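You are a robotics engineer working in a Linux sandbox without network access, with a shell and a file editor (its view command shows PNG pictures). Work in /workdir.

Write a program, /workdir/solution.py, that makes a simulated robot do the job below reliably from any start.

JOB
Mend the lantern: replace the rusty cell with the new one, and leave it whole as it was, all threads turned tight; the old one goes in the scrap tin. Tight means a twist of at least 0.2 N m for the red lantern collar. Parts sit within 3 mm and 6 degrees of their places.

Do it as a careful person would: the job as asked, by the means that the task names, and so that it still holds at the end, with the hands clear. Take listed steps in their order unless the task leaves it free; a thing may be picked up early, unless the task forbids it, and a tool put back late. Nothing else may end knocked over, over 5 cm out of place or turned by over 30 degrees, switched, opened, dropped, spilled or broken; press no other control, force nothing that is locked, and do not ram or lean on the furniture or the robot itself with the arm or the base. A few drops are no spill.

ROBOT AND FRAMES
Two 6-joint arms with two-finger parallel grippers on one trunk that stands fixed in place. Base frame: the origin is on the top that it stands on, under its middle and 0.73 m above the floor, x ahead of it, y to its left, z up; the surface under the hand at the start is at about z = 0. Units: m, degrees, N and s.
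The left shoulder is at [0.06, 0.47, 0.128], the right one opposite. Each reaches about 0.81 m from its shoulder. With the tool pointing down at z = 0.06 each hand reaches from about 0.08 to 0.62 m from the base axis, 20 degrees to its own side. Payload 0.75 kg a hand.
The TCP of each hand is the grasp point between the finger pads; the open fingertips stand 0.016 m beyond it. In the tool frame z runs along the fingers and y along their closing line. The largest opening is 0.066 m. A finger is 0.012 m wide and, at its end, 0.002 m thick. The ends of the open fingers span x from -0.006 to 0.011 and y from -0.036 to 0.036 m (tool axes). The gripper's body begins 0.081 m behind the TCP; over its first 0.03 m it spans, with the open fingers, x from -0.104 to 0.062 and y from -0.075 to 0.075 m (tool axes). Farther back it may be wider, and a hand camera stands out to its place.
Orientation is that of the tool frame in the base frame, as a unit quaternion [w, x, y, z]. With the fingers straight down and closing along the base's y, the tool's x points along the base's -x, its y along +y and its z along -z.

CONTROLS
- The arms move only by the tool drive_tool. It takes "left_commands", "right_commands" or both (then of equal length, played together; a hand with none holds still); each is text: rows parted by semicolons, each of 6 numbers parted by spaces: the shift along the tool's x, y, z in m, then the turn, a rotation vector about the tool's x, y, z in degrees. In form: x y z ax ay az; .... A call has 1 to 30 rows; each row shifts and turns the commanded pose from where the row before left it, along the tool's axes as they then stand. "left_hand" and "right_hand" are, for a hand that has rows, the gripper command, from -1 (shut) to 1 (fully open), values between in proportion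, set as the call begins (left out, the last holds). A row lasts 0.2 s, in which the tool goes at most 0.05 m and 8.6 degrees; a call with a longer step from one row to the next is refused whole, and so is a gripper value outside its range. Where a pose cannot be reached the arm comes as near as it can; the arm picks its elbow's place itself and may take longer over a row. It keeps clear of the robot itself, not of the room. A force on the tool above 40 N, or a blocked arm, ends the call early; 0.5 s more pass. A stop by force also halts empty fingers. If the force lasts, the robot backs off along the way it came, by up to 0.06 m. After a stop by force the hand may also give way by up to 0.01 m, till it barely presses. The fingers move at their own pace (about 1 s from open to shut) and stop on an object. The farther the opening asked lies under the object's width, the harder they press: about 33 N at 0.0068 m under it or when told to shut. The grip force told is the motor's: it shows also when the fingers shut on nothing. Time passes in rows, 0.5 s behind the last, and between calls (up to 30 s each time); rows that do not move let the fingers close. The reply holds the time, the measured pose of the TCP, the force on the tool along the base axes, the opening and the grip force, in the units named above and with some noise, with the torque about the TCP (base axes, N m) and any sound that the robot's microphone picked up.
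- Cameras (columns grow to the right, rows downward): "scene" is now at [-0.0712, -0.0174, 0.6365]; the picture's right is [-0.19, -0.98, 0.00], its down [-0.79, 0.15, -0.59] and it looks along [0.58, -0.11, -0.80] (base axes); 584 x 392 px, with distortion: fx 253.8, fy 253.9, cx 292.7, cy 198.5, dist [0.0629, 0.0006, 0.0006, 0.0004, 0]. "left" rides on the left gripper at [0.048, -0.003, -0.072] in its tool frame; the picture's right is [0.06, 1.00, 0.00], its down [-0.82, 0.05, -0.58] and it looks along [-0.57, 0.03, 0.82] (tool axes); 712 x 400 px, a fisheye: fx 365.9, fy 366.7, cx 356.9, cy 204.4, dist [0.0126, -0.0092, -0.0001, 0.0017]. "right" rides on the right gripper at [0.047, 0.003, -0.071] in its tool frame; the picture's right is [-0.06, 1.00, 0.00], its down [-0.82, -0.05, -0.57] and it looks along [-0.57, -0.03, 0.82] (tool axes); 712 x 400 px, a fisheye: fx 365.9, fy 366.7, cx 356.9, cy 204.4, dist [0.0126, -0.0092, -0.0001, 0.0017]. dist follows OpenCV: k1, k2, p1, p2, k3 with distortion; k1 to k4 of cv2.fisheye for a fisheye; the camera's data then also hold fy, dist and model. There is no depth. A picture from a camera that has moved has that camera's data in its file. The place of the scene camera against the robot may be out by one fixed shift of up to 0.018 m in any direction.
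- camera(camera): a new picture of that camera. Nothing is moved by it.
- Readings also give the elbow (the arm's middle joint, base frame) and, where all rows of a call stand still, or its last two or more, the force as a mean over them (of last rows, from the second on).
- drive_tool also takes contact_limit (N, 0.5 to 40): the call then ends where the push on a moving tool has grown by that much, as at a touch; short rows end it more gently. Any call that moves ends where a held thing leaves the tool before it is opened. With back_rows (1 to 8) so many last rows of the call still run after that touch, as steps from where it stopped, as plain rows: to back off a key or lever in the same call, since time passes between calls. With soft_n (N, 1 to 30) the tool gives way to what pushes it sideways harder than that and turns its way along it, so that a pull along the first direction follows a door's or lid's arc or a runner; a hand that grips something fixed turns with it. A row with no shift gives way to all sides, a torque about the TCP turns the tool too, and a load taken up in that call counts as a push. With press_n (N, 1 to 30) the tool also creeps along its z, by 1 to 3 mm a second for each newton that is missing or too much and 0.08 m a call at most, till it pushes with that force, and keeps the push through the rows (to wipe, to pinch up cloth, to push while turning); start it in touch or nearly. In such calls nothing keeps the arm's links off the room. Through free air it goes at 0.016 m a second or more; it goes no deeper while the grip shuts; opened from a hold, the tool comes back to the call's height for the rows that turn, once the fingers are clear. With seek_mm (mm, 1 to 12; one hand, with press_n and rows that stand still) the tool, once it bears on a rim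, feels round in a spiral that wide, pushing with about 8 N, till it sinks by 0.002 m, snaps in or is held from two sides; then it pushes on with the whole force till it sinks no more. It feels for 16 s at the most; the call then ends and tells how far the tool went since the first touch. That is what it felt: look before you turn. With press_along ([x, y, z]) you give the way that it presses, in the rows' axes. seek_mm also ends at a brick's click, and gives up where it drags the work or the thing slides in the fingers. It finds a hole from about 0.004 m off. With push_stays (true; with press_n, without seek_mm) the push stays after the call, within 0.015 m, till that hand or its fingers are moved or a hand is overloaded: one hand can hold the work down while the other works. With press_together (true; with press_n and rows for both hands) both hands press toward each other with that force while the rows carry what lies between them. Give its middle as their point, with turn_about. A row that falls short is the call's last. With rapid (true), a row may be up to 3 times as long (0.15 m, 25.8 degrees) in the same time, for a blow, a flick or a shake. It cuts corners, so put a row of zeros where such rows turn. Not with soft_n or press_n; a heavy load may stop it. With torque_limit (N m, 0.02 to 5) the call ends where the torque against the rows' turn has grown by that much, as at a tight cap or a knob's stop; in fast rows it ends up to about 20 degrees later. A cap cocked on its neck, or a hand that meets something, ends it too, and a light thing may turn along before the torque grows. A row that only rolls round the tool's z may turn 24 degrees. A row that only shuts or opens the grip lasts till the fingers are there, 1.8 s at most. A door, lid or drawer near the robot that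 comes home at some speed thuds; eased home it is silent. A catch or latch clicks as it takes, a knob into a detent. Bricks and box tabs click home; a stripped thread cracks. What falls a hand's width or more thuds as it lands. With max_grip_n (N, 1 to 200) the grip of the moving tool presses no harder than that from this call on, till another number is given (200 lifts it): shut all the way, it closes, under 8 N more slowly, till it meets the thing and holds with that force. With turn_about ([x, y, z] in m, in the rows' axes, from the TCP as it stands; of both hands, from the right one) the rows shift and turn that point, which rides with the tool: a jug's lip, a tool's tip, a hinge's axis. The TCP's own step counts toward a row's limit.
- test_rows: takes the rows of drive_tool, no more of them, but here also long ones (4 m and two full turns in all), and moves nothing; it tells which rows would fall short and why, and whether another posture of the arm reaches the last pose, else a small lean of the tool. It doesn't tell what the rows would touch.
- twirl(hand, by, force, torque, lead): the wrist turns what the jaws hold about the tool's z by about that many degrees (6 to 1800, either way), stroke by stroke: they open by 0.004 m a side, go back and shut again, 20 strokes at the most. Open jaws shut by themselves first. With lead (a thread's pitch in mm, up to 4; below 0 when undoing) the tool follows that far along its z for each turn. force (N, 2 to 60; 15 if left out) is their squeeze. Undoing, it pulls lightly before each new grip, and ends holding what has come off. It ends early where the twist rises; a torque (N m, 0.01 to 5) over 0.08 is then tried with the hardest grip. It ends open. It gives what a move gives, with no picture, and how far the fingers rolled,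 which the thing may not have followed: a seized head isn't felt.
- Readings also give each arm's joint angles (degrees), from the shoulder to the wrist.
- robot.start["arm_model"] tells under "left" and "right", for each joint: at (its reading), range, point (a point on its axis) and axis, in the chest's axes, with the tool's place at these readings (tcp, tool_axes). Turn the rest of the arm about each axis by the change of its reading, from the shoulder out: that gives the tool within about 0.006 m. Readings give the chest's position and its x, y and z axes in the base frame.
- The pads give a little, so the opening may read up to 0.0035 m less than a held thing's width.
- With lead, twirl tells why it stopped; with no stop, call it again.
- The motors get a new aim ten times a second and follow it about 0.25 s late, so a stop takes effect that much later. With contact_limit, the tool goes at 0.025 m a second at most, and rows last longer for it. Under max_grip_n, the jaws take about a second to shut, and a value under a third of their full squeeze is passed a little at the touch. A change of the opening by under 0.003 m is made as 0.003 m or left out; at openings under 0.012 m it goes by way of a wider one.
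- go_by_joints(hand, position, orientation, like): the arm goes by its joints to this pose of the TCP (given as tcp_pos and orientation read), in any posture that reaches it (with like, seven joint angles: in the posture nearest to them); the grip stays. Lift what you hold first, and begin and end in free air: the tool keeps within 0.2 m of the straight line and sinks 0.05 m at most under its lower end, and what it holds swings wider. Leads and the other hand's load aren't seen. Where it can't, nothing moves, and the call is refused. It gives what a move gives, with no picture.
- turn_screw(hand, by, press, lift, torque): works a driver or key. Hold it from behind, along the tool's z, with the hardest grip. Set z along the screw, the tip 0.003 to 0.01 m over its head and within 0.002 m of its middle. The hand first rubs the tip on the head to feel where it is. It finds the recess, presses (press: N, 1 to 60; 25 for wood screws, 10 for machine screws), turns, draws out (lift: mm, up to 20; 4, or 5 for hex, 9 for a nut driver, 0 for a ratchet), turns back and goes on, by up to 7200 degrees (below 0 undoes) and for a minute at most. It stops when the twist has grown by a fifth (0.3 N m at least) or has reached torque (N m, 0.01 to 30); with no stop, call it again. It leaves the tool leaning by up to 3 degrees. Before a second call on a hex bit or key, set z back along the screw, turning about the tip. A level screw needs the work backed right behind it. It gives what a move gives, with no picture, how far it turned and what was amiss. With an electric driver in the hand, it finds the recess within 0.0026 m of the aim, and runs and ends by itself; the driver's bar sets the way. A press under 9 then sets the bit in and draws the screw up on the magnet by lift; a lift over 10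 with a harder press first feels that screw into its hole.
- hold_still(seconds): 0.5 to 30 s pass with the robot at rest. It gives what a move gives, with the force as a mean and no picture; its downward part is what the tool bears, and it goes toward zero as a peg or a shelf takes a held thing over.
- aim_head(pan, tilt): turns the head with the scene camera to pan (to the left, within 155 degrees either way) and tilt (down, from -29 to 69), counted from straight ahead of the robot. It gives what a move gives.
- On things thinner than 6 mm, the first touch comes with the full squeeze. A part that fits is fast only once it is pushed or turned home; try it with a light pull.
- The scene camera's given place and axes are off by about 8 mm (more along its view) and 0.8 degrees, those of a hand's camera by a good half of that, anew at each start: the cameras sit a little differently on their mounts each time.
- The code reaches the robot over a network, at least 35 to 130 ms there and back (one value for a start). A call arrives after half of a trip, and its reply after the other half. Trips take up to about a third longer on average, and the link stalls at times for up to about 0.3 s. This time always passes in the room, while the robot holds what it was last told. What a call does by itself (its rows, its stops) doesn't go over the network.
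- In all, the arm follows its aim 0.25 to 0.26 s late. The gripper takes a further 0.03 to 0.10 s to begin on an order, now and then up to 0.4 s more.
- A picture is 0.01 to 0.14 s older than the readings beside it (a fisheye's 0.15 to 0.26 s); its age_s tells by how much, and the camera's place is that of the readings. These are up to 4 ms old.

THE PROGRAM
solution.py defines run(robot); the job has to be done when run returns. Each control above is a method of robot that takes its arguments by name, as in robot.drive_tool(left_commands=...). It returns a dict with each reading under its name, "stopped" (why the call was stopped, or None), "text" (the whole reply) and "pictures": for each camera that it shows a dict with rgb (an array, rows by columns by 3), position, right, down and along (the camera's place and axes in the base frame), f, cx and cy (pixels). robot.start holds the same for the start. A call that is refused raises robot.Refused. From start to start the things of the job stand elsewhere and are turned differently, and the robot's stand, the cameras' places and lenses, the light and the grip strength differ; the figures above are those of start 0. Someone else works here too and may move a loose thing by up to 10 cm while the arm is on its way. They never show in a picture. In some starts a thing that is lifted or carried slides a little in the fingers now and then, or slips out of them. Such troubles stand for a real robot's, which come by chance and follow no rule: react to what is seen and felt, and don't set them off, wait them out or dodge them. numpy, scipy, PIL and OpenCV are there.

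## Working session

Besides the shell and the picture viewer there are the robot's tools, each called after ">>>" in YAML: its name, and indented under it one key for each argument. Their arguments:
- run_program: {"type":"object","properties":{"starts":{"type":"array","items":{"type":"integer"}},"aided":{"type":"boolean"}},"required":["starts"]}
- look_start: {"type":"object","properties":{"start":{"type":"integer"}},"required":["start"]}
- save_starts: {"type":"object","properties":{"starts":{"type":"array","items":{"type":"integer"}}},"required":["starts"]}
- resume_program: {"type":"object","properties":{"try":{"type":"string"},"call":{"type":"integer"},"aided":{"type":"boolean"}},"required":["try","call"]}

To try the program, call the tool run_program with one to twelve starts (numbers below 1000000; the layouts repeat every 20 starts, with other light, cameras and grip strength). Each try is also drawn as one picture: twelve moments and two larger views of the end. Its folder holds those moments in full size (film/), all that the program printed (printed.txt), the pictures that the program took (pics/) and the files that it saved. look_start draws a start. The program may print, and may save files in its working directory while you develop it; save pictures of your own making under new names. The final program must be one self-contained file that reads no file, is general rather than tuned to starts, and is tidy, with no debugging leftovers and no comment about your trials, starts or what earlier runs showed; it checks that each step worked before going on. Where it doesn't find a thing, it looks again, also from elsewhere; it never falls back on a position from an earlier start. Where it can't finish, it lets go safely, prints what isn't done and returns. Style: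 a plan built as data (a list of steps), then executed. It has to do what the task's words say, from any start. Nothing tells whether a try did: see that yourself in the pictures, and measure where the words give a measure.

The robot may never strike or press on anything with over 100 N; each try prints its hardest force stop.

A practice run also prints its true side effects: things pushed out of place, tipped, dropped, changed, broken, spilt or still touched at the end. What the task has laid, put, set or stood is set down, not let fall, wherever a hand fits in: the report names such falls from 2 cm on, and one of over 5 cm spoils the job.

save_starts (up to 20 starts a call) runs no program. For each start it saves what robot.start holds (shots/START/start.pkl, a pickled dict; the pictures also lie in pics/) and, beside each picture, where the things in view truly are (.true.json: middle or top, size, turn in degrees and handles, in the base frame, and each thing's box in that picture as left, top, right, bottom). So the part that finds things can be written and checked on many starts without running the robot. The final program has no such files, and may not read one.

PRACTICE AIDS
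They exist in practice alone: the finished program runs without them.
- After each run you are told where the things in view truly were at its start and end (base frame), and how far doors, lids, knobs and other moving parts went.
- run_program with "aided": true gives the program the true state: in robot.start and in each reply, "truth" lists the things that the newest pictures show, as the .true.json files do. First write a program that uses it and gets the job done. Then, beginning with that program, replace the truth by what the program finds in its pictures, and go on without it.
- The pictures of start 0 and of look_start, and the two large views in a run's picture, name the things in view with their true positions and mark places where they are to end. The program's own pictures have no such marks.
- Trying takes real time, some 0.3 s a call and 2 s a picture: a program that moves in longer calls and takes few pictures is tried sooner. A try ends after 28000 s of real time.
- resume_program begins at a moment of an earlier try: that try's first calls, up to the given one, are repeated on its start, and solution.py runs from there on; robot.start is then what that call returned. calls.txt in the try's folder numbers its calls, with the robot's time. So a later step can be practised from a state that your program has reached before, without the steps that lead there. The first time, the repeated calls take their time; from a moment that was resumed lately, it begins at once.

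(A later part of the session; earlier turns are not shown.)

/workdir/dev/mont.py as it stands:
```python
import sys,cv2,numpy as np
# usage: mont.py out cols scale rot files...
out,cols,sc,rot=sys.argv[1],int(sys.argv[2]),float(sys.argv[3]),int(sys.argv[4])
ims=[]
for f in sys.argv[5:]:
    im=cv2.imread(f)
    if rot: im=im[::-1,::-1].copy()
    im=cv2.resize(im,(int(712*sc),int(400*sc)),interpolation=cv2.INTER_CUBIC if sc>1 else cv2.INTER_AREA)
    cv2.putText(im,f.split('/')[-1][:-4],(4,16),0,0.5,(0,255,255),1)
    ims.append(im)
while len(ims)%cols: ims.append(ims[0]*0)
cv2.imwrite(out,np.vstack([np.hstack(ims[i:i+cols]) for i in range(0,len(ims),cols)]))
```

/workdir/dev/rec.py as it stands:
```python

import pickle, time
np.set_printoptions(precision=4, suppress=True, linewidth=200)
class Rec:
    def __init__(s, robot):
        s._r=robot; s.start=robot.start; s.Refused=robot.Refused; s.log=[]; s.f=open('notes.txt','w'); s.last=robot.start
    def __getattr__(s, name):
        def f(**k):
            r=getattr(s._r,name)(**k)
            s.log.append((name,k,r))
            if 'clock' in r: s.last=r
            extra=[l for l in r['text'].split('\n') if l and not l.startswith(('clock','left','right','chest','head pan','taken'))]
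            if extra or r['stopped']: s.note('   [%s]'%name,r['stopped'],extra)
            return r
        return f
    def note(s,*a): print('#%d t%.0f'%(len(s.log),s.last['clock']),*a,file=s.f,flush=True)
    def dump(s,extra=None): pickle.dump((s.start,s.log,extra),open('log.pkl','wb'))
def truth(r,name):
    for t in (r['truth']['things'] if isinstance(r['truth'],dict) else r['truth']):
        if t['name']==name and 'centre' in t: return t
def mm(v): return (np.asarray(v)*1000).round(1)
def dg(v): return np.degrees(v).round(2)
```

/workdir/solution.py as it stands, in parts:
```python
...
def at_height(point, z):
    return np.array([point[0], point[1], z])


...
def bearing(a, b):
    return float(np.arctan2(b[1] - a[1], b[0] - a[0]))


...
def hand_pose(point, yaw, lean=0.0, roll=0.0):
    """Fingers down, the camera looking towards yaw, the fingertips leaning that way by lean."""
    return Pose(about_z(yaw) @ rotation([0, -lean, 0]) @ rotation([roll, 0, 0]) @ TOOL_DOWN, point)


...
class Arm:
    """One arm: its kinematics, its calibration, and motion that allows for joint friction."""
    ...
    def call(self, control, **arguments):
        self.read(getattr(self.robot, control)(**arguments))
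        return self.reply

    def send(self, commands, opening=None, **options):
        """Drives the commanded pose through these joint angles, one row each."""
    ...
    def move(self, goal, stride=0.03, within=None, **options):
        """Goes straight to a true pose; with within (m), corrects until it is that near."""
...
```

View /workdir/dev/m.png

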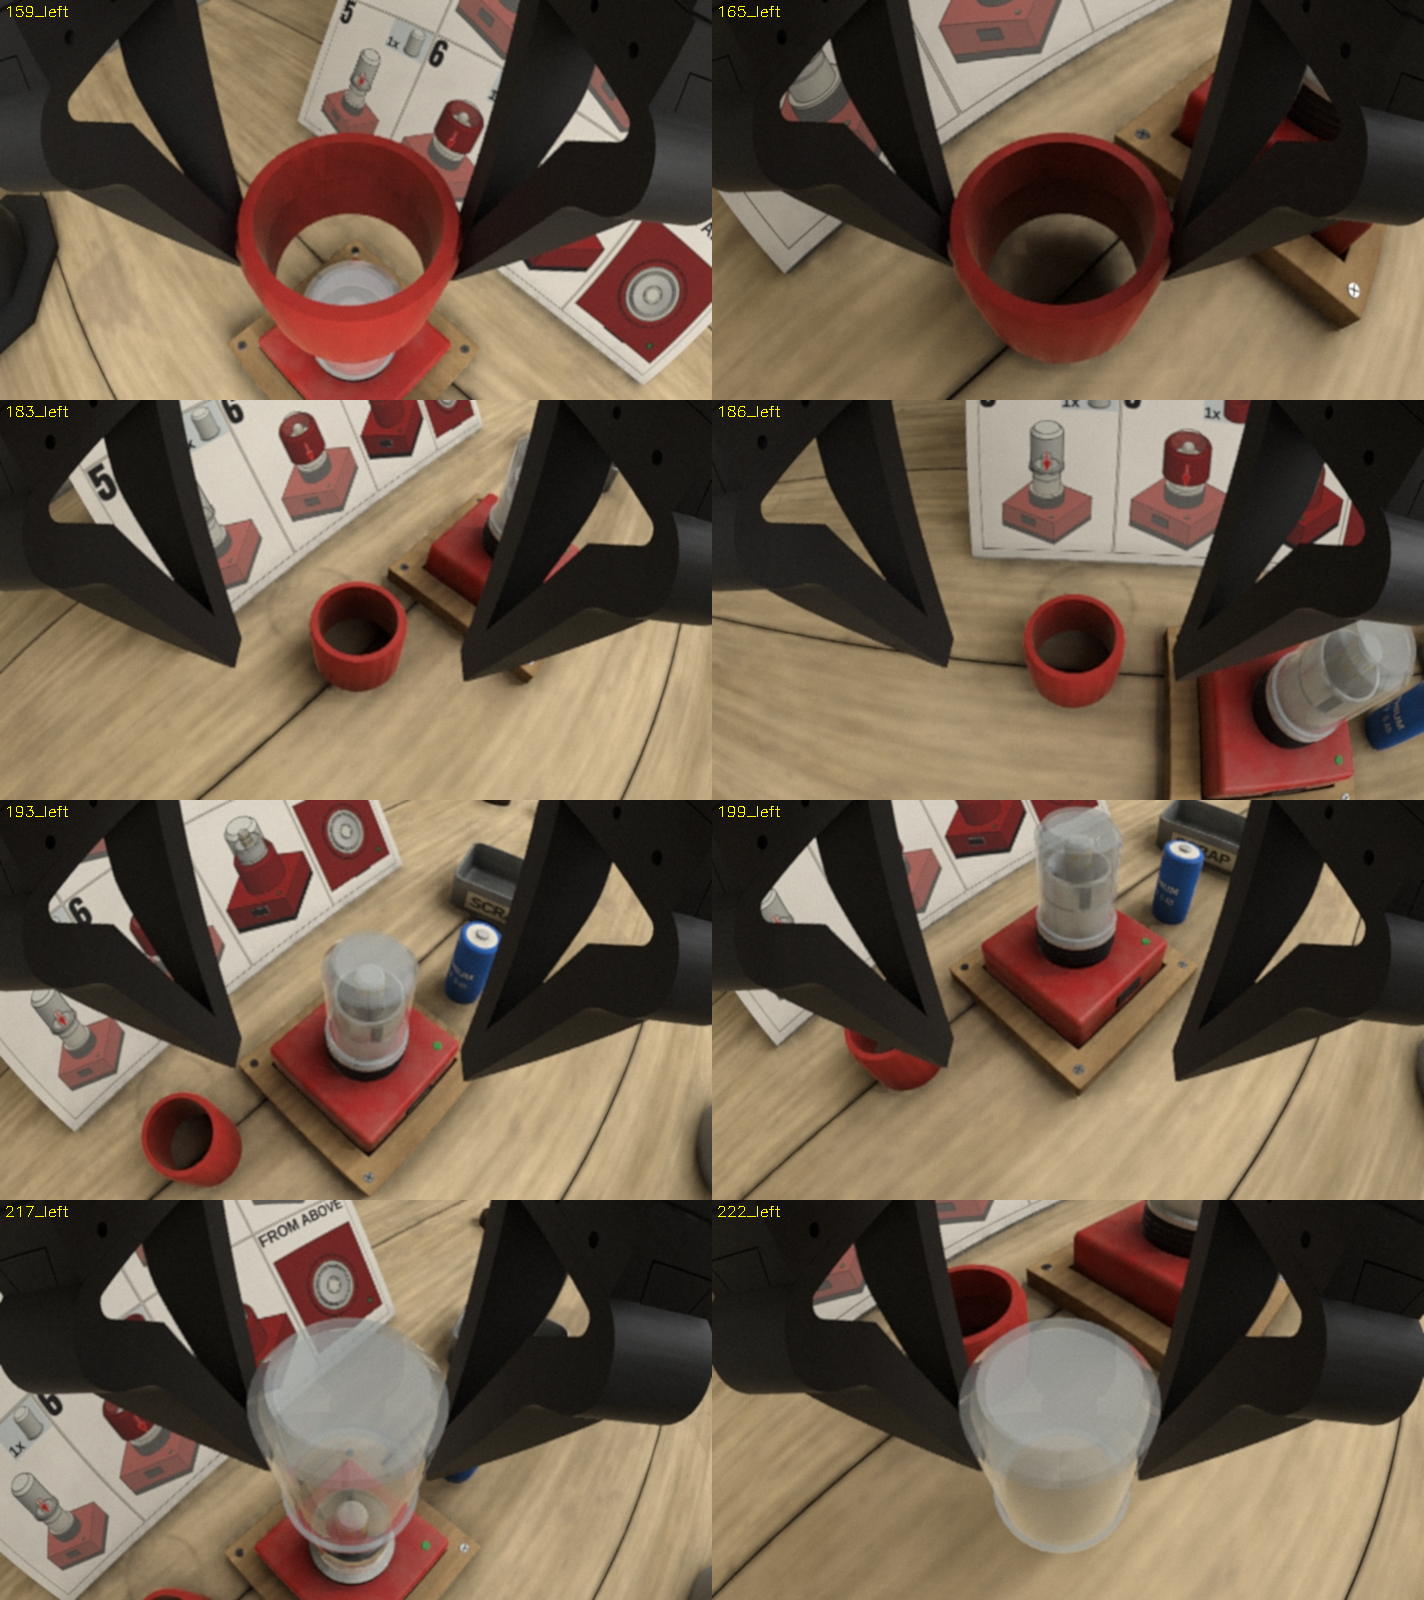

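View /workdir/dev/m2.png

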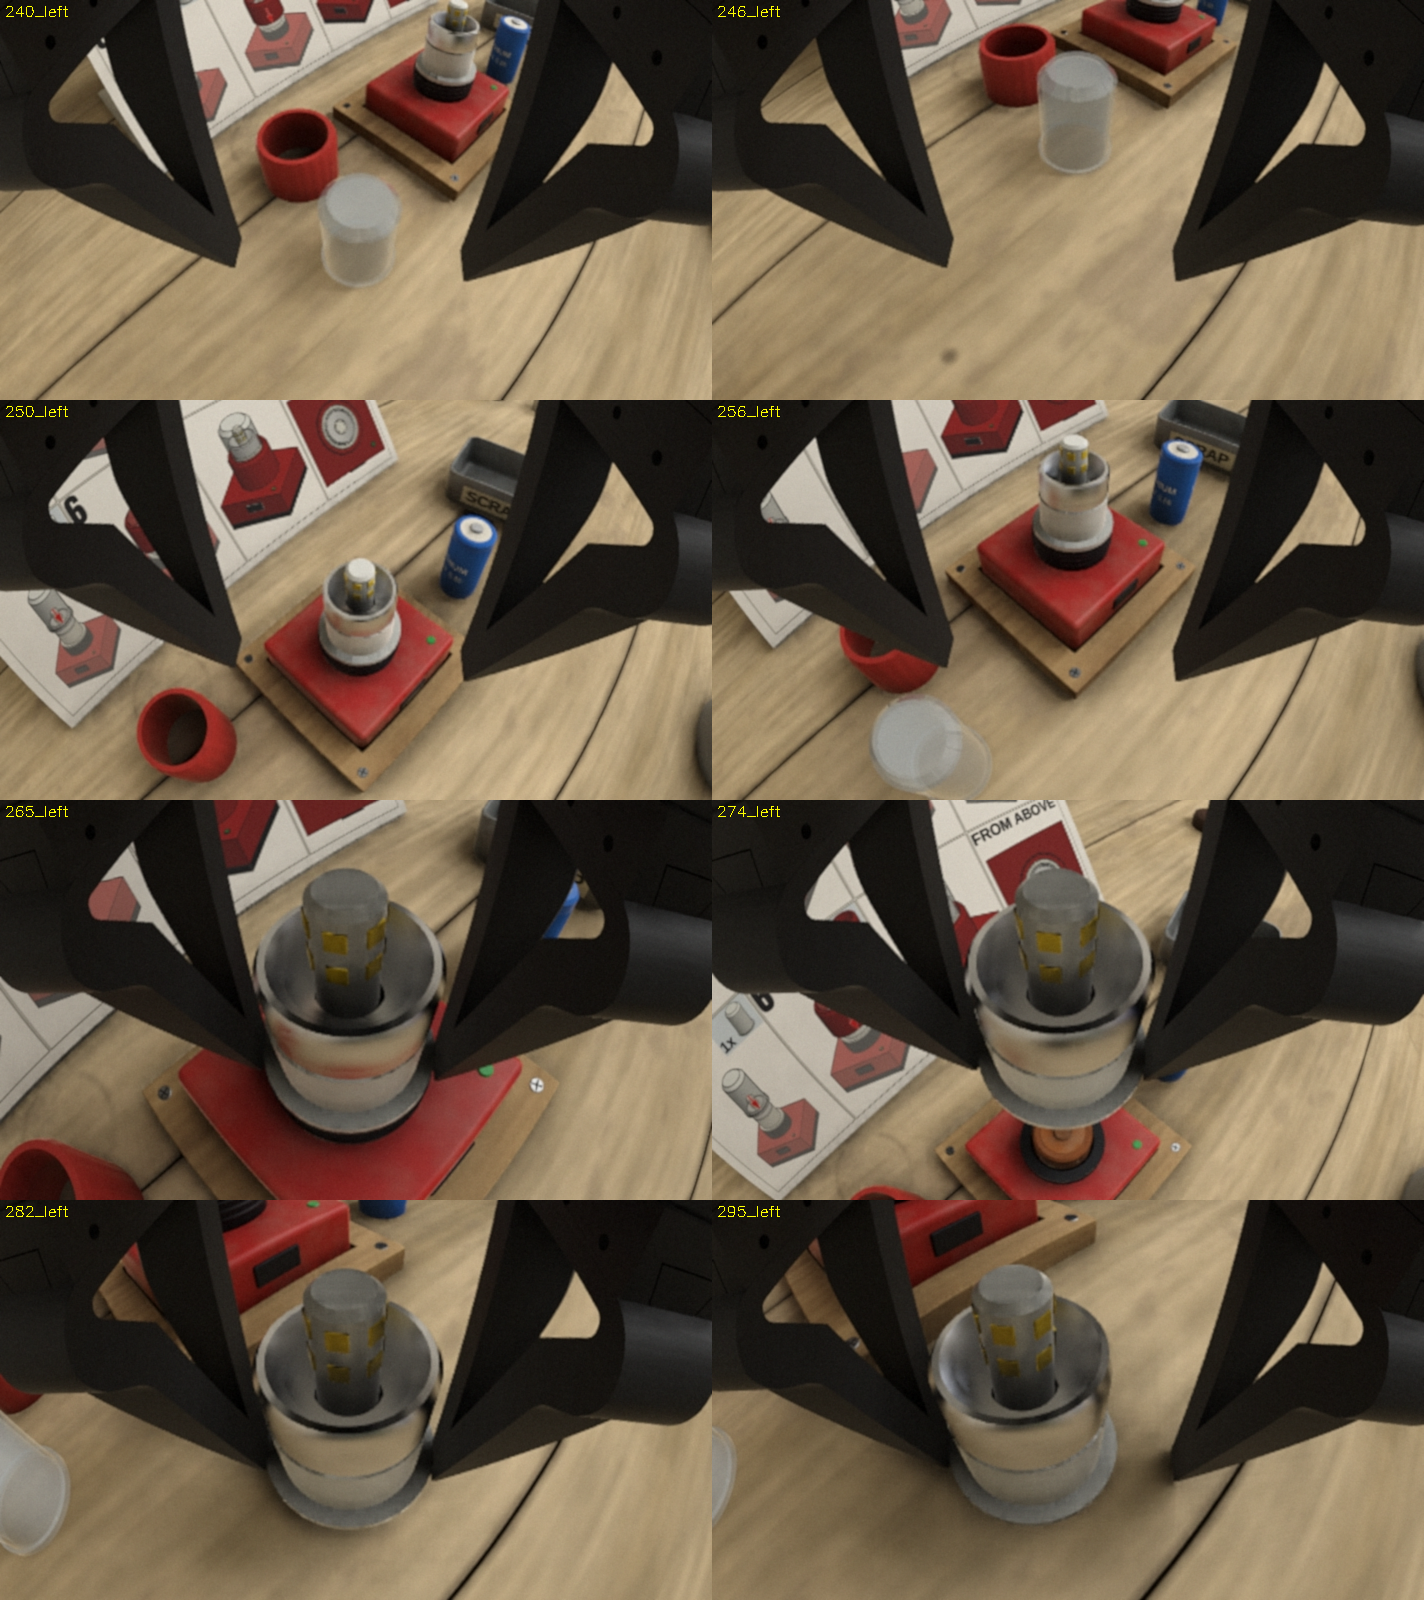

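```bash
cd /workdir; P=runs/008_start0/pics; python dev/mont.py dev/m.png 2 1 1 $P/299_left.png $P/302_left.png $P/305_left.png $P/309_left.png $P/312_left.png $P/315_left.png; python - <<'E'
import cv2,numpy as np
P='runs/008_start0/pics/'
a=[cv2.resize(cv2.imread(P+f)[::-1,::-1][y:y+170,x:x+170],None,fx=4,fy=4,interpolation=cv2.INTER_CUBIC) for f,x,y in(('315_left.png',280,20),('256_left.png',280,20),('199_left.png',280,0),('309_left.png',275,150))]
cv2.imwrite('dev/m2.png',np.vstack([np.hstack(a[:2]),np.hstack(a[2:])]))
E
```

```text
(no output)
```

View /workdir/dev/m.png

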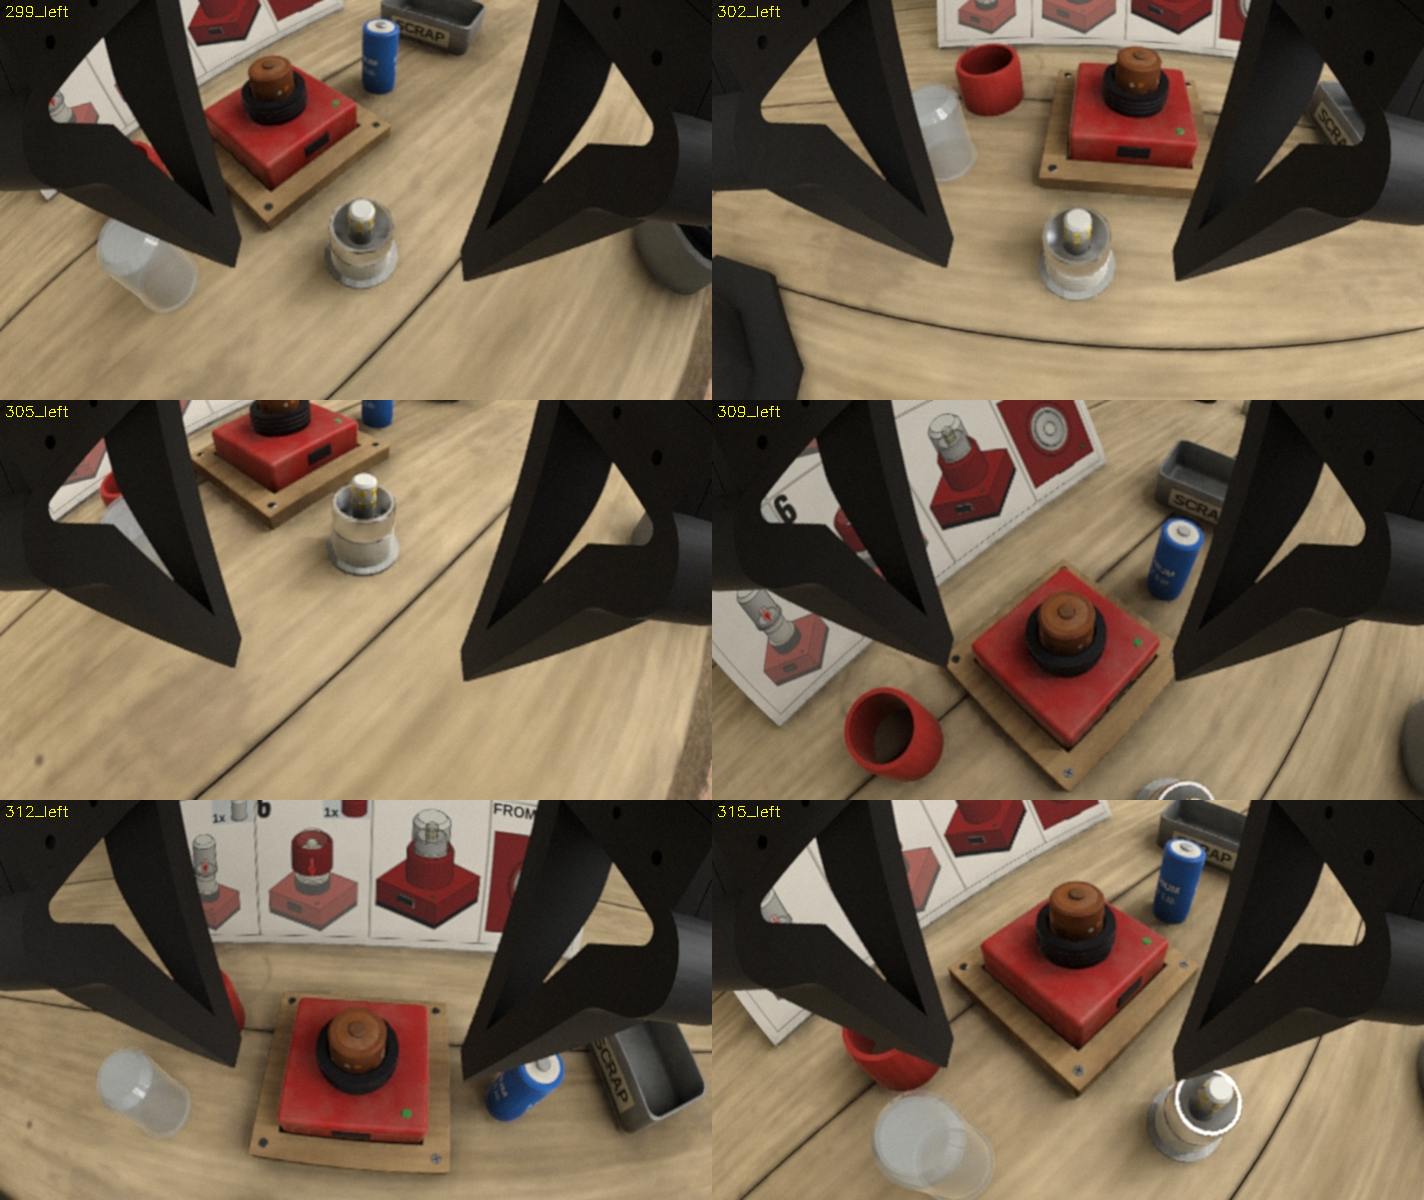

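View /workdir/dev/m2.png

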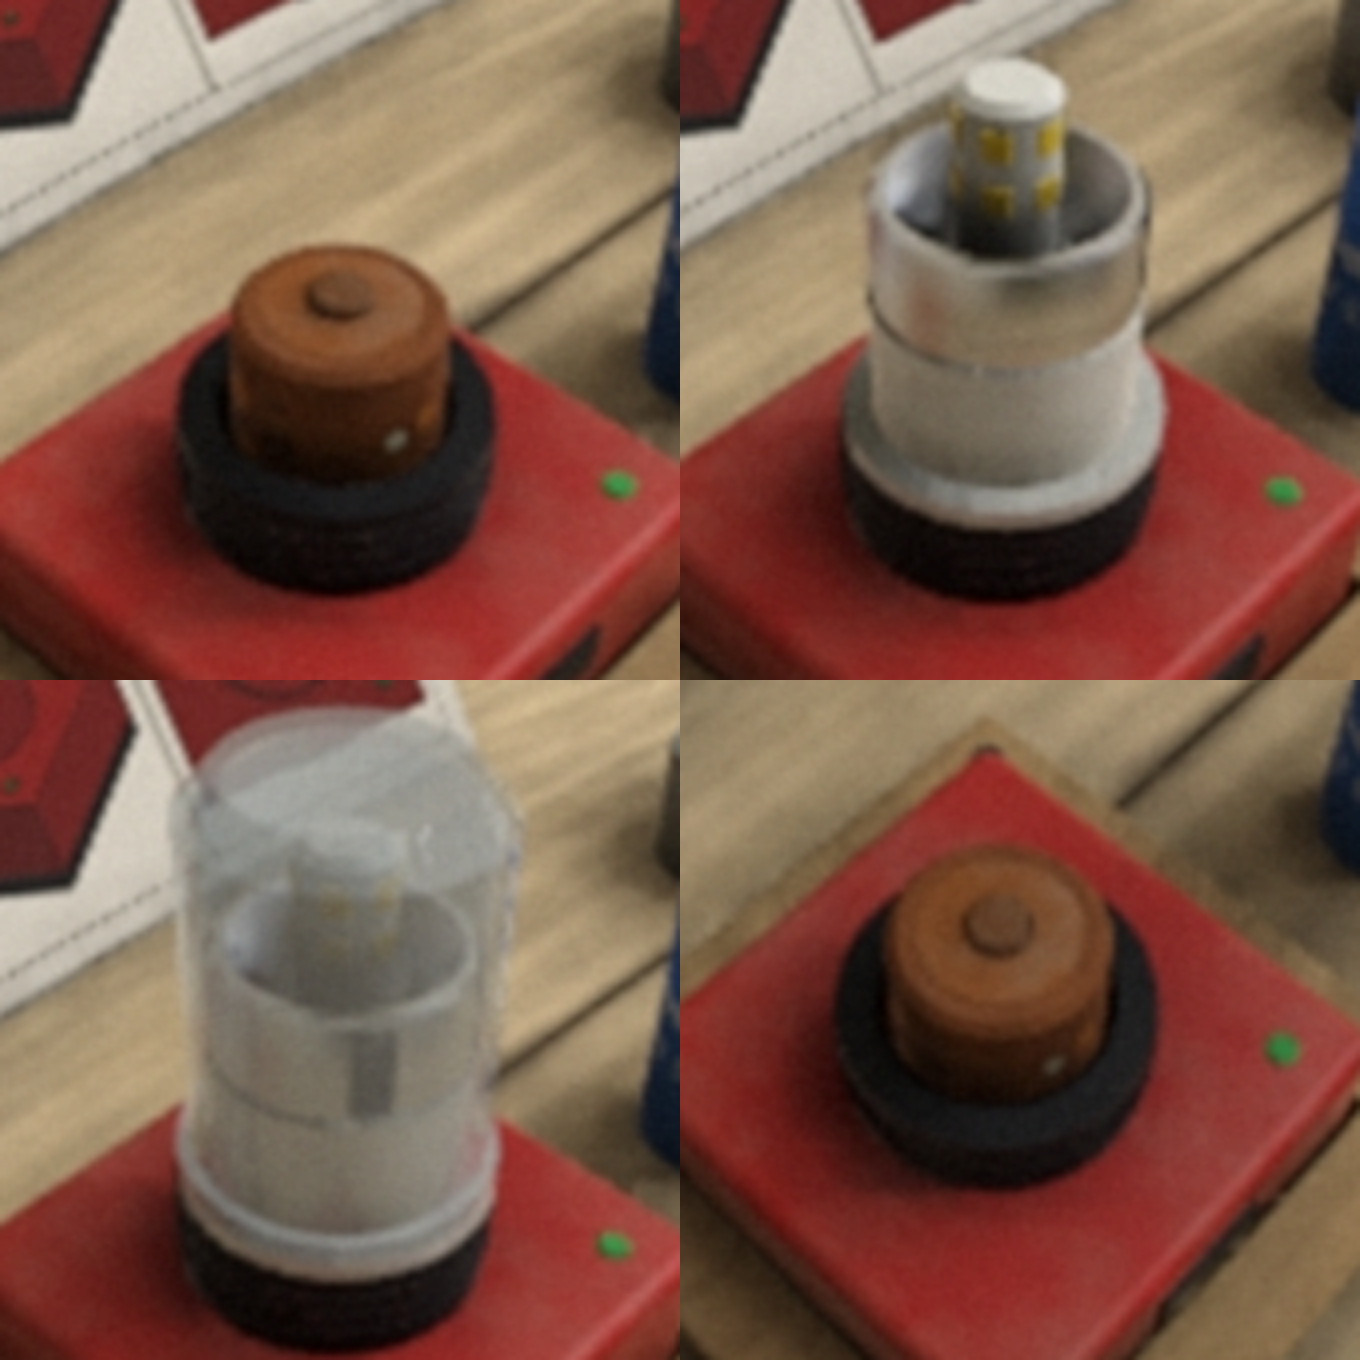

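```bash
cd /workdir; cat > dev/e7.py <<'E'
def run(robot):
    rb=Rec(robot); rng=np.random.default_rng(0)
    try:
        left,right=Arm(rb,'left'),Arm(rb,'right')
        L=np.array(truth(robot.start,'red lantern collar')['centre']); L[2]=0
        right.move(hand_pose([0.22,-0.3,0.22],0.5))
        yaw=bearing(left.shoulder,L)
        left.move(hand_pose(at_height(L,.18),yaw))
        base=left.joints.copy()
        for d in ([1,1,1,1,1,1],[-1,-1,-1,-1,-1,-1],[0,0,0,0,0,0],[.2]*6,[.4]*6,[.6]*6,[.8]*6,[1]*6,[1.2]*6,[1]*6,[.8]*6,[.4]*6,[0]*6,[-.4]*6):
            q=base+np.radians(d)*1.5
            left.send([q]); rb.note('step',d[0]*1.5,dg(q-left.joints))
            for s in (.5,.5,1,2,4,8):
                left.call('hold_still',seconds=s); rb.note('      ',s,dg(q-left.joints),left.force)
        for i in range(150):
            q=base+np.radians(rng.normal(0,.7,6)) if i%5==0 else left.command+np.radians(rng.normal(0,.3,6))
            left.send([q]*rng.choice([1,1,3]))
    finally: rb.dump()
E
cat src/[123]*.py dev/rec.py dev/e5.py dev/e7.py > solution.py
```

```text
(no output)
```

>>> run_program:
  starts: [0,8]

```text
start 0: the program crashed; ended at 0 s after 0 calls; force stops 0; side effects: none; picture: runs/009_start0/film.png
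truly, at the start (base frame, m): cell middle [0.319, 0.05, 0.035], turned 66.0 degrees; white light head middle [0.33, 0.16, 0.085], turned -90.0 degrees; silver reflector middle [0.33, 0.16, 0.09], turned -90.0 degrees; clear lantern globe middle [0.33, 0.16, 0.092], turned -90.0 degrees; red lantern collar middle [0.33, 0.16, 0.059], turned -90.0 degrees; scrap tin top [0.349, -0.082, 0.004], turned -166.0 degrees; scrap tin middle [0.349, -0.082, 0.02], turned -166.0 degrees; red lantern foot middle [0.329, 0.16, 0.028], turned -90.0 degrees; leaflet middle [0.554, 0.165, 0.133], turned -88.0 degrees; porcelain fuse cover middle [0.38, -0.36, 0.016], turned -86.0 degrees; red cartridge fuse middle [0.275, -0.368, 0.011], turned -86.0 degrees
truly, at the end (base frame, m): cell middle [0.319, 0.05, 0.035], turned 66.0 degrees; white light head middle [0.33, 0.16, 0.085], turned -90.0 degrees; silver reflector middle [0.33, 0.16, 0.09], turned -90.0 degrees; clear lantern globe middle [0.33, 0.16, 0.092], turned -90.0 degrees; red lantern collar middle [0.33, 0.16, 0.059], turned -90.0 degrees; scrap tin top [0.349, -0.082, 0.004], turned -166.0 degrees; scrap tin middle [0.349, -0.082, 0.02], turned -166.0 degrees; red lantern foot middle [0.329, 0.16, 0.028], turned -90.0 degrees; leaflet middle [0.554, 0.165, 0.133], turned -88.0 degrees; porcelain fuse cover middle [0.38, -0.36, 0.016], turned -86.0 degrees; red cartridge fuse middle [0.275, -0.368, 0.011], turned -86.0 degrees
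Traceback (most recent call last):
  File "solution.py", line 598, in run
    L=np.array(truth(robot.start,'red lantern collar')['centre']); L[2]=0
               ~~~~~^^^^^^^^^^^^^^^^^^^^^^^^^^^^^^^^^^
  File "solution.py", line 553, in truth
    for t in (r['truth']['things'] if isinstance(r['truth'],dict) else r['truth']):
                                                 ~^^^^^^^^^
KeyError: 'truth'

start 8: the program crashed; ended at 0 s after 0 calls; force stops 0; side effects: none; picture: runs/009_start8/film.png
truly, at the start (base frame, m): cell middle [0.246, -0.037, 0.035], turned 122.0 degrees; white light head middle [0.33, 0.01, 0.085], turned -90.0 degrees; silver reflector middle [0.33, 0.01, 0.09], turned -90.0 degrees; clear lantern globe middle [0.33, 0.01, 0.092], turned -90.0 degrees; red lantern collar middle [0.33, 0.01, 0.059], turned -90.0 degrees; scrap tin top [0.292, -0.229, 0.004], turned -176.0 degrees; red lantern foot middle [0.329, 0.01, 0.028], turned -90.0 degrees; scrap tin middle [0.292, -0.229, 0.02], turned -176.0 degrees; leaflet middle [0.59, -0.006, 0.133], turned -70.0 degrees
truly, at the end (base frame, m): cell middle [0.246, -0.037, 0.035], turned 122.0 degrees; white light head middle [0.33, 0.01, 0.085], turned -90.0 degrees; silver reflector middle [0.33, 0.01, 0.09], turned -90.0 degrees; clear lantern globe middle [0.33, 0.01, 0.092], turned -90.0 degrees; red lantern collar middle [0.33, 0.01, 0.059], turned -90.0 degrees; scrap tin top [0.292, -0.229, 0.004], turned -176.0 degrees; red lantern foot middle [0.329, 0.01, 0.028], turned -90.0 degrees; scrap tin middle [0.292, -0.229, 0.02], turned -176.0 degrees; leaflet middle [0.59, -0.006, 0.133], turned -70.0 degrees
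Traceback (most recent call last):
  File "solution.py", line 598, in run
    L=np.array(truth(robot.start,'red lantern collar')['centre']); L[2]=0
               ~~~~~^^^^^^^^^^^^^^^^^^^^^^^^^^^^^^^^^^
  File "solution.py", line 553, in truth
    for t in (r['truth']['things'] if isinstance(r['truth'],dict) else r['truth']):
                                                 ~^^^^^^^^^
KeyError: 'truth'
```

>>> run_program:
  starts: [0,8]
  aided: true

```text
start 0: the program crashed; ended at 25 s after 10 calls; force stops 0; side effects: none; picture: runs/010_start0/film.png
truly, at the start (base frame, m): cell middle [0.319, 0.05, 0.035], turned 66.0 degrees; white light head middle [0.33, 0.16, 0.085], turned -90.0 degrees; silver reflector middle [0.33, 0.16, 0.09], turned -90.0 degrees; clear lantern globe middle [0.33, 0.16, 0.092], turned -90.0 degrees; red lantern collar middle [0.33, 0.16, 0.059], turned -90.0 degrees; scrap tin top [0.349, -0.082, 0.004], turned -166.0 degrees; scrap tin middle [0.349, -0.082, 0.02], turned -166.0 degrees; red lantern foot middle [0.329, 0.16, 0.028], turned -90.0 degrees; leaflet middle [0.554, 0.165, 0.133], turned -88.0 degrees; porcelain fuse cover middle [0.38, -0.36, 0.016], turned -86.0 degrees; red cartridge fuse middle [0.275, -0.368, 0.011], turned -86.0 degrees
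truly, at the end (base frame, m): cell middle [0.319, 0.05, 0.035], turned 66.0 degrees; white light head middle [0.33, 0.16, 0.085], turned -90.0 degrees; silver reflector middle [0.33, 0.16, 0.09], turned -90.0 degrees; clear lantern globe middle [0.33, 0.16, 0.092], turned -90.0 degrees; red lantern collar middle [0.33, 0.16, 0.059], turned -90.0 degrees; scrap tin top [0.349, -0.082, 0.004], turned -166.0 degrees; red lantern foot middle [0.329, 0.16, 0.028], turned -90.0 degrees; red cartridge fuse middle [0.275, -0.368, 0.011], turned -86.0 degrees; leaflet middle [0.554, 0.165, 0.133], turned -88.0 degrees; blue cartridge fuse middle [0.275, -0.434, 0.011], turned -87.0 degrees; porcelain fuse cover middle [0.38, -0.36, 0.016], turned -86.0 degrees; scrap tin middle [0.349, -0.082, 0.02], turned -166.0 degrees; porcelain fuse cover middle [0.38, -0.43, 0.016], turned -88.0 degrees; yellow cartridge fuse middle [0.275, -0.5, 0.011], turned -95.0 degrees; porcelain fuse cover middle [0.38, -0.5, 0.016], turned -93.0 degrees; brown switch dome middle [0.49, -0.335, 0.013], turned -90.0 degrees
Traceback (most recent call last):
  File "solution.py", line 605, in run
    left.send([q]); rb.note('step',d[0]*1.5,dg(q-left.joints))
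    ~~~~~~~~~^^^^^
  File "solution.py", line 287, in send
    reply = self.call("drive_tool", **{self.side + "_commands": ";".join(rows)}, **options)
  File "solution.py", line 277, in call
    self.read(getattr(self.robot, control)(**arguments))
              ~~~~~~~~~~~~~~~~~~~~~~~~~~~~^^^^^^^^^^^^^
  File "solution.py", line 543, in f
    r=getattr(s._r,name)(**k)
Refused: row 1 steps farther than a row can; nothing moved

start 8: the program crashed; ended at 25 s after 10 calls; force stops 0; side effects: none; picture: runs/010_start8/film.png
truly, at the start (base frame, m): cell middle [0.246, -0.037, 0.035], turned 122.0 degrees; white light head middle [0.33, 0.01, 0.085], turned -90.0 degrees; silver reflector middle [0.33, 0.01, 0.09], turned -90.0 degrees; clear lantern globe middle [0.33, 0.01, 0.092], turned -90.0 degrees; red lantern collar middle [0.33, 0.01, 0.059], turned -90.0 degrees; scrap tin top [0.292, -0.229, 0.004], turned -176.0 degrees; red lantern foot middle [0.329, 0.01, 0.028], turned -90.0 degrees; scrap tin middle [0.292, -0.229, 0.02], turned -176.0 degrees; leaflet middle [0.59, -0.006, 0.133], turned -70.0 degrees
truly, at the end (base frame, m): cell middle [0.246, -0.037, 0.035], turned 122.0 degrees; white light head middle [0.33, 0.01, 0.085], turned -90.0 degrees; silver reflector middle [0.33, 0.01, 0.09], turned -90.0 degrees; clear lantern globe middle [0.33, 0.01, 0.092], turned -90.0 degrees; red lantern collar middle [0.33, 0.01, 0.059], turned -90.0 degrees; scrap tin top [0.292, -0.229, 0.004], turned -176.0 degrees; red lantern foot middle [0.329, 0.01, 0.028], turned -90.0 degrees; scrap tin middle [0.292, -0.229, 0.02], turned -176.0 degrees; leaflet middle [0.59, -0.006, 0.133], turned -70.0 degrees; red cartridge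 fuse middle [0.275, -0.518, 0.011], turned -86.0 degrees; porcelain fuse cover middle [0.38, -0.51, 0.016], turned -86.0 degrees; blue cartridge fuse middle [0.275, -0.584, 0.011], turned -87.0 degrees; porcelain fuse cover middle [0.38, -0.58, 0.016], turned -88.0 degrees; brown switch dome middle [0.49, -0.485, 0.013], turned -90.0 degrees; yellow cartridge fuse middle [0.275, -0.65, 0.011], turned -95.0 degrees; porcelain fuse cover middle [0.38, -0.65, 0.016], turned -93.0 degrees
Traceback (most recent call last):
  File "solution.py", line 605, in run
    left.send([q]); rb.note('step',d[0]*1.5,dg(q-left.joints))
    ~~~~~~~~~^^^^^
  File "solution.py", line 287, in send
    reply = self.call("drive_tool", **{self.side + "_commands": ";".join(rows)}, **options)
  File "solution.py", line 277, in call
    self.read(getattr(self.robot, control)(**arguments))
              ~~~~~~~~~~~~~~~~~~~~~~~~~~~~^^^^^^^^^^^^^
  File "solution.py", line 543, in f
    r=getattr(s._r,name)(**k)
Refused: row 1 steps farther than a row can; nothing moved
```

```bash
cd /workdir; cat runs/010_start0/notes.txt | cut -c1-200 | head -100
```

```text
#3 t6 step 1.5 [-0.07 -0.01  1.19  0.42 -0.4   0.2 ]
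#4 t7        0.5 [-0.07 -0.08  1.21  0.41 -0.51  0.2 ] [-0.7  0.3  0.8]
#5 t8        0.5 [-0.08 -0.09  1.19  0.41 -0.52  0.2 ] [-0.5  0.5  1.9]
#6 t10        1 [-0.09 -0.09  1.1   0.41 -0.5   0.2 ] [ 0.2 -0.1 -0.1]
#7 t12        2 [-0.1  -0.13  1.09  0.4  -0.59  0.2 ] [0.2 1.2 0.8]
#8 t17        4 [-0.11 -0.17  1.03  0.4  -0.6   0.2 ] [-0.1  0.9  0.1]
#9 t25        8 [-0.09 -0.22  0.96  0.31 -0.62  0.2 ] [-1.   1.5  0.9]
```

```bash
cd /workdir; sed -i 's/left.send(\[q\]); rb.note/left.send([(q+left.command)\/2,q]); rb.note/; s/left.send(\[q\]\*rng.choice(\[1,1,3\]))/left.send([(q+left.command)\/2]+[q]*rng.choice([1,1,3]))/' dev/e7.py; cat src/[123]*.py dev/rec.py dev/e5.py dev/e7.py > solution.py
```

```text
(no output)
```

>>> run_program:
  starts: [0]
  aided: true

```text
start 0: the program ran to its end; ended at 458 s after 250 calls; force stops 0; side effects: none; picture: runs/011_start0/film.png
truly, at the start (base frame, m): cell middle [0.319, 0.05, 0.035], turned 66.0 degrees; white light head middle [0.33, 0.16, 0.085], turned -90.0 degrees; silver reflector middle [0.33, 0.16, 0.09], turned -90.0 degrees; clear lantern globe middle [0.33, 0.16, 0.092], turned -90.0 degrees; red lantern collar middle [0.33, 0.16, 0.059], turned -90.0 degrees; scrap tin top [0.349, -0.082, 0.004], turned -166.0 degrees; scrap tin middle [0.349, -0.082, 0.02], turned -166.0 degrees; red lantern foot middle [0.329, 0.16, 0.028], turned -90.0 degrees; leaflet middle [0.554, 0.165, 0.133], turned -88.0 degrees; porcelain fuse cover middle [0.38, -0.36, 0.016], turned -86.0 degrees; red cartridge fuse middle [0.275, -0.368, 0.011], turned -86.0 degrees
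truly, at the end (base frame, m): cell middle [0.319, 0.05, 0.035], turned 66.0 degrees; white light head middle [0.33, 0.16, 0.085], turned -90.0 degrees; silver reflector middle [0.33, 0.16, 0.09], turned -90.0 degrees; clear lantern globe middle [0.33, 0.16, 0.092], turned -90.0 degrees; red lantern collar middle [0.33, 0.16, 0.059], turned -90.0 degrees; scrap tin top [0.349, -0.082, 0.004], turned -166.0 degrees; red lantern foot middle [0.329, 0.16, 0.028], turned -90.0 degrees; leaflet middle [0.554, 0.165, 0.133], turned -88.0 degrees; red cartridge fuse middle [0.275, -0.368, 0.011], turned -86.0 degrees; blue cartridge fuse middle [0.275, -0.434, 0.011], turned -87.0 degrees; porcelain fuse cover middle [0.38, -0.36, 0.016], turned -86.0 degrees; scrap tin middle [0.349, -0.082, 0.02], turned -166.0 degrees; porcelain fuse cover middle [0.38, -0.43, 0.016], turned -88.0 degrees; yellow cartridge fuse middle [0.275, -0.5, 0.011], turned -95.0 degrees; porcelain fuse cover middle [0.38, -0.5, 0.016], turned -93.0 degrees; brown switch dome middle [0.49, -0.335, 0.013], turned -90.0 degrees
```

```bash
cd /workdir; cat runs/011_start0/notes.txt | cut -c1-200 | head -100
```

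```text
#3 t6 step 1.5 [ 0.09  0.33  0.7   0.3  -0.02  0.3 ]
#4 t7        0.5 [ 0.08  0.31  0.64  0.29 -0.08  0.3 ] [0.3 0.  2. ]
#5 t8        0.5 [ 0.08  0.3   0.63  0.29 -0.08  0.3 ] [-0.5  0.5  1.9]
#6 t10        1 [ 0.08  0.26  0.58  0.29 -0.07  0.3 ] [-0.1 -0.2  1. ]
#7 t12        2 [ 0.06  0.24  0.51  0.28 -0.11  0.3 ] [0.5 0.8 1.1]
#8 t17        4 [ 0.07  0.2   0.41  0.28 -0.09  0.3 ] [-0.1  0.2  0.5]
#9 t26        8 [ 0.03  0.15  0.34  0.21 -0.2   0.3 ] [-0.6  1.2  0.4]
#10 t26 step -1.5 [-0.23 -1.27  0.12  0.09 -0.9  -0.2 ]
#11 t28        0.5 [-0.21 -1.07  0.11  0.09 -0.51 -0.1 ] [ 0.5 -1.9 -0.5]
#12 t29        0.5 [-0.21 -1.05  0.13  0.09 -0.5  -0.1 ] [ 1.9 -2.2 -0.9]
#13 t30        1 [-0.23 -1.03  0.17  0.09 -0.49 -0.1 ] [ 0.9 -2.  -1.8]
#14 t33        2 [-0.22 -0.97  0.19  0.09 -0.32 -0.1 ] [ 3.2 -2.4  0.1]
#15 t37        4 [-0.19 -0.86  0.22  0.11 -0.3  -0.1 ] [ 1.1 -1.8 -0.3]
#16 t46        8 [-0.18 -0.77  0.43  0.11 -0.39 -0.1 ] [ 0.3  0.2 -1.6]
#17 t47 step 0.0 [-0.01  0.3   0.29  0.4   0.19  0.1 ]
#18 t48        0.5 [-0.01  0.26  0.22  0.39  0.18  0.1 ] [1.  0.1 1.2]
#19 t49        0.5 [-0.01  0.25  0.19  0.4   0.17  0.1 ] [ 0.5 -0.1  0.7]
#20 t50        1 [-0.02  0.26  0.12  0.39  0.18  0.1 ] [-0.1 -0.3  1.8]
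#21 t53        2 [-0.03  0.23  0.1   0.39  0.19  0.1 ] [-0.3 -0.3  0.6]
#22 t57        4 [-0.04  0.22 -0.    0.38  0.19  0.1 ] [0.7 0.7 0.6]
#23 t66        8 [-0.1   0.15 -0.09  0.4   0.19  0.1 ] [-1.2 -0.9 -0.1]
#24 t67 step 0.30000000000000004 [0.19 0.25 0.26 0.2  0.02 0.4 ]
#25 t68        0.5 [ 0.08  0.11  0.23  0.19 -0.18  0.3 ] [-1.5  3.1 -0.4]
#26 t69        0.5 [ 0.08  0.11  0.24  0.19 -0.18  0.3 ] [-1.6  1.8  0. ]
#27 t71        1 [ 0.07  0.07  0.25  0.19 -0.2   0.3 ] [-1.7  0.9 -0.6]
#28 t73        2 [ 0.07  0.06  0.26  0.18 -0.19  0.3 ] [-1.5  1.8 -0.3]
#29 t78        4 [ 0.02  0.01  0.29  0.21 -0.21  0.3 ] [-0.7  1.2  0.4]
#30 t86        8 [-0.   -0.08  0.32  0.2  -0.3   0.3 ] [-0.6  1.4  0.2]
#31 t87 step 0.6000000000000001 [0.17 0.23 0.21 0.18 0.09 0.  ]
#32 t88        0.5 [0.15 0.22 0.2  0.18 0.09 0.  ] [ 0.3 -0.2  0.2]
#33 t89        0.5 [0.15 0.21 0.19 0.17 0.08 0.  ] [-0.7 -0.3  0.2]
#34 t91        1 [0.17 0.18 0.16 0.09 0.1  0.  ] [0.3 0.9 0.7]
#35 t93        2 [ 0.13  0.17  0.13  0.11  0.09 -0.  ] [-0.1  0.4 -0.1]
#36 t98        4 [ 0.13  0.11  0.13  0.12  0.02 -0.1 ] [-1.4  0.8  0.1]
#37 t106        8 [ 0.1   0.05  0.12  0.1  -0.01 -0.1 ] [-0.8  1.   0.3]
#38 t107 step 0.8999999999999999 [ 0.01  0.33  0.33  0.41  0.   -0.2 ]
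#39 t108        0.5 [ 0.01  0.32  0.32  0.4   0.   -0.2 ] [ 0.7 -0.1  1. ]
#40 t109        0.5 [ 0.01  0.3   0.29  0.4  -0.   -0.2 ] [0.4 0.6 1.5]
#41 t111        1 [ 0.01  0.33  0.23  0.4   0.01 -0.2 ] [-0.2 -0.5  0.9]
#42 t114        2 [-0.    0.27  0.23  0.4  -0.02 -0.2 ] [0.4 0.3 1.9]
#43 t118        4 [-0.02  0.22  0.11  0.39 -0.   -0.2 ] [-0.6  0.7  1.4]
#44 t127        8 [-0.04  0.14  0.1   0.38 -0.02 -0.2 ] [-0.8  0.6  0.3]
#45 t128 step 1.2000000000000002 [-0.03  0.42  0.21  0.38  0.1  -0.2 ]
#46 t129        0.5 [-0.03  0.4   0.19  0.38  0.1  -0.2 ] [0.6 0.7 2.4]
#47 t130        0.5 [-0.03  0.37  0.15  0.39  0.1  -0.2 ] [-0.1  0.7  1.6]
#48 t131        1 [-0.01  0.34  0.14  0.39  0.11 -0.2 ] [-0.5  0.1  0.3]
#49 t134        2 [-0.04  0.25  0.12  0.18  0.09 -0.1 ] [-1.2  0.4  0.2]
#50 t138        4 [-0.03  0.22  0.09  0.18  0.08 -0.1 ] [-1.2  1.5  0.1]
#51 t147        8 [ 0.    0.12  0.11  0.1  -0.   -0.1 ] [-1.2  0.7 -0.1]
#52 t148 step 1.5 [-0.01  0.34  0.24  0.4   0.21 -0.1 ]
#53 t149        0.5 [-0.01  0.32  0.21  0.4   0.2  -0.1 ] [ 0.3 -0.2  1.7]
#54 t150        0.5 [-0.01  0.33  0.15  0.4   0.22 -0.1 ] [ 0.5 -0.2  1.2]
#55 t151        1 [-0.03  0.33  0.1   0.39  0.19 -0.1 ] [-0.5 -0.1  0.7]
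#56 t154        2 [-0.04  0.32  0.03  0.18  0.21 -0.1 ] [-0.3 -0.4  0.6]
#57 t158        4 [-0.04  0.27 -0.04  0.18  0.21 -0.1 ] [ 0.2 -0.1  0.6]
#58 t167        8 [-0.03  0.17 -0.03  0.18  0.11 -0.1 ] [-1.   1.3 -0.1]
#59 t168 step 1.7999999999999998 [-0.07  0.36  0.24  0.41  0.1  -0.1 ]
#60 t169        0.5 [-0.09  0.35  0.24  0.2   0.1  -0.1 ] [ 0.  -0.6  0.8]
#61 t170        0.5 [-0.09  0.35  0.23  0.2   0.09 -0.1 ] [ 0.3 -0.5  0.4]
#62 t172        1 [-0.09  0.35  0.15  0.2   0.11 -0.1 ] [-0.6 -0.9  1.5]
#63 t174        2 [-0.1   0.33  0.11  0.2   0.09 -0.1 ] [-0.3  0.6  1.2]
#64 t179        4 [-0.11  0.28  0.05  0.2   0.09 -0.1 ] [ 0.2 -0.1  1.1]
#65 t187        8 [-0.11  0.2   0.01  0.2   0.01 -0.1 ] [0.5 0.8 1.5]
#66 t188 step 1.5 [-0.41 -0.07 -0.24  0.39 -0.27 -0.4 ]
#67 t189        0.5 [-0.23 -0.09 -0.17  0.29 -0.29 -0.2 ] [-2.2  2.6 -1.4]
#68 t190        0.5 [-0.22 -0.09 -0.16  0.29 -0.27 -0.2 ] [-2.2  2.  -1.2]
#69 t192        1 [-0.23 -0.08 -0.13  0.29 -0.26 -0.2 ] [-1.5  2.7 -1.1]
#70 t194        2 [-0.22 -0.1  -0.05  0.29 -0.27 -0.2 ] [-1.5  1.4 -0.2]
#71 t199        4 [-0.23 -0.15  0.04  0.29 -0.29 -0.2 ] [-0.7  1.2 -0.7]
#72 t207        8 [-0.22 -0.17  0.14  0.29 -0.29 -0.2 ] [-0.7  0.9 -1.5]
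#73 t208 step 1.2000000000000002 [-0.25 -0.44  0.06  0.18 -0.49 -0.3 ]
#74 t209        0.5 [-0.23 -0.43  0.05  0.19 -0.3  -0.3 ] [-0.6 -0.5 -0.4]
#75 t210        0.5 [-0.22 -0.44  0.11  0.19 -0.32 -0.3 ] [-0.6 -0.5  0.3]
#76 t212        1 [-0.21 -0.44  0.13  0.19 -0.31 -0.3 ] [0.7 1.  0.8]
#77 t214        2 [-0.24 -0.39  0.13  0.28 -0.28 -0.2 ] [ 0.7 -0.2 -0.4]
#78 t219        4 [-0.23 -0.36  0.15  0.29 -0.29 -0.2 ] [-0.9 -0.3 -0.2]
#79 t228        8 [-0.2  -0.33  0.14  0.3  -0.21 -0.2 ] [ 1.  -1.9  0.9]
#80 t228 step 0.6000000000000001 [-0.13 -0.95  0.02 -0.02 -0.41 -0.2 ]
#81 t230        0.5 [-0.13 -0.92  0.05 -0.02 -0.41 -0.2 ] [-0.2 -0.5 -2.3]
#82 t231        0.5 [-0.13 -0.89  0.08 -0.01 -0.42 -0.2 ] [-0.1 -0.1 -1.5]
#83 t232        1 [-0.13 -0.88  0.14 -0.01 -0.48 -0.2 ] [ 0.5 -0.4 -1.2]
#84 t235        2 [-0.15 -0.88  0.22  0.08 -0.5  -0.2 ] [-0.7 -0.4 -1.8]
#85 t239        4 [-0.13 -0.78  0.33  0.09 -0.49 -0.2 ] [ 0.  -0.4 -0.6]
#86 t248        8 [-0.1  -0.69  0.3   0.1  -0.41 -0.2 ] [ 1.7 -1.6 -0.2]
#87 t249 step 0.0 [-0.2  -1.16 -0.16  0.1  -0.39 -0.4 ]
#88 t250        0.5 [-0.22 -1.15 -0.08  0.19 -0.41 -0.4 ] [ 0.9 -1.2 -2.2]
#89 t251        0.5 [-0.22 -1.13 -0.04  0.19 -0.39 -0.4 ] [ 1.4 -0.6 -1.6]
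#90 t252        1 [-0.21 -1.08  0.02  0.19 -0.39 -0.4 ] [ 0.7 -0.4 -1.4]
#91 t255        2 [-0.2  -1.04  0.05  0.2  -0.39 -0.3 ] [ 0.5 -1.9 -1.2]
#92 t259        4 [-0.2  -0.97  0.15  0.2  -0.38 -0.3 ] [ 1.2 -0.6 -0.6]
#93 t268        8 [-0.12 -0.83  0.26  0.19 -0.39 -0.3 ] [ 1.  -0.9 -1.3]
#94 t269 step -0.6000000000000001 [-0.25 -1.35  0.01  0.18 -0.52 -0.3 ]
#95 t270        0.5 [-0.04 -1.08  0.02  0.18 -0.1  -0.2 ] [ 3.6 -2.7 -2. ]
#96 t271        0.5 [-0.04 -1.06  0.03  0.18 -0.1  -0.2 ] [ 2.3 -3.8 -0.5]
#97 t272        1 [ 0.01 -1.02  0.04  0.11 -0.11 -0.2 ] [ 2.4 -3.4 -0.9]
#98 t275        2 [ 0.01 -0.94  0.04  0.11 -0.1  -0.2 ] [ 2.3 -2.3 -0.9]
#99 t280        4 [ 0.02 -0.87  0.04  0.11 -0.09 -0.1 ] [ 2.2 -2.2 -0.1]
#100 t288        8 [ 0.06 -0.68  0.03  0.08  0.01 -0.1 ] [ 2.  -1.6 -0.7]
```

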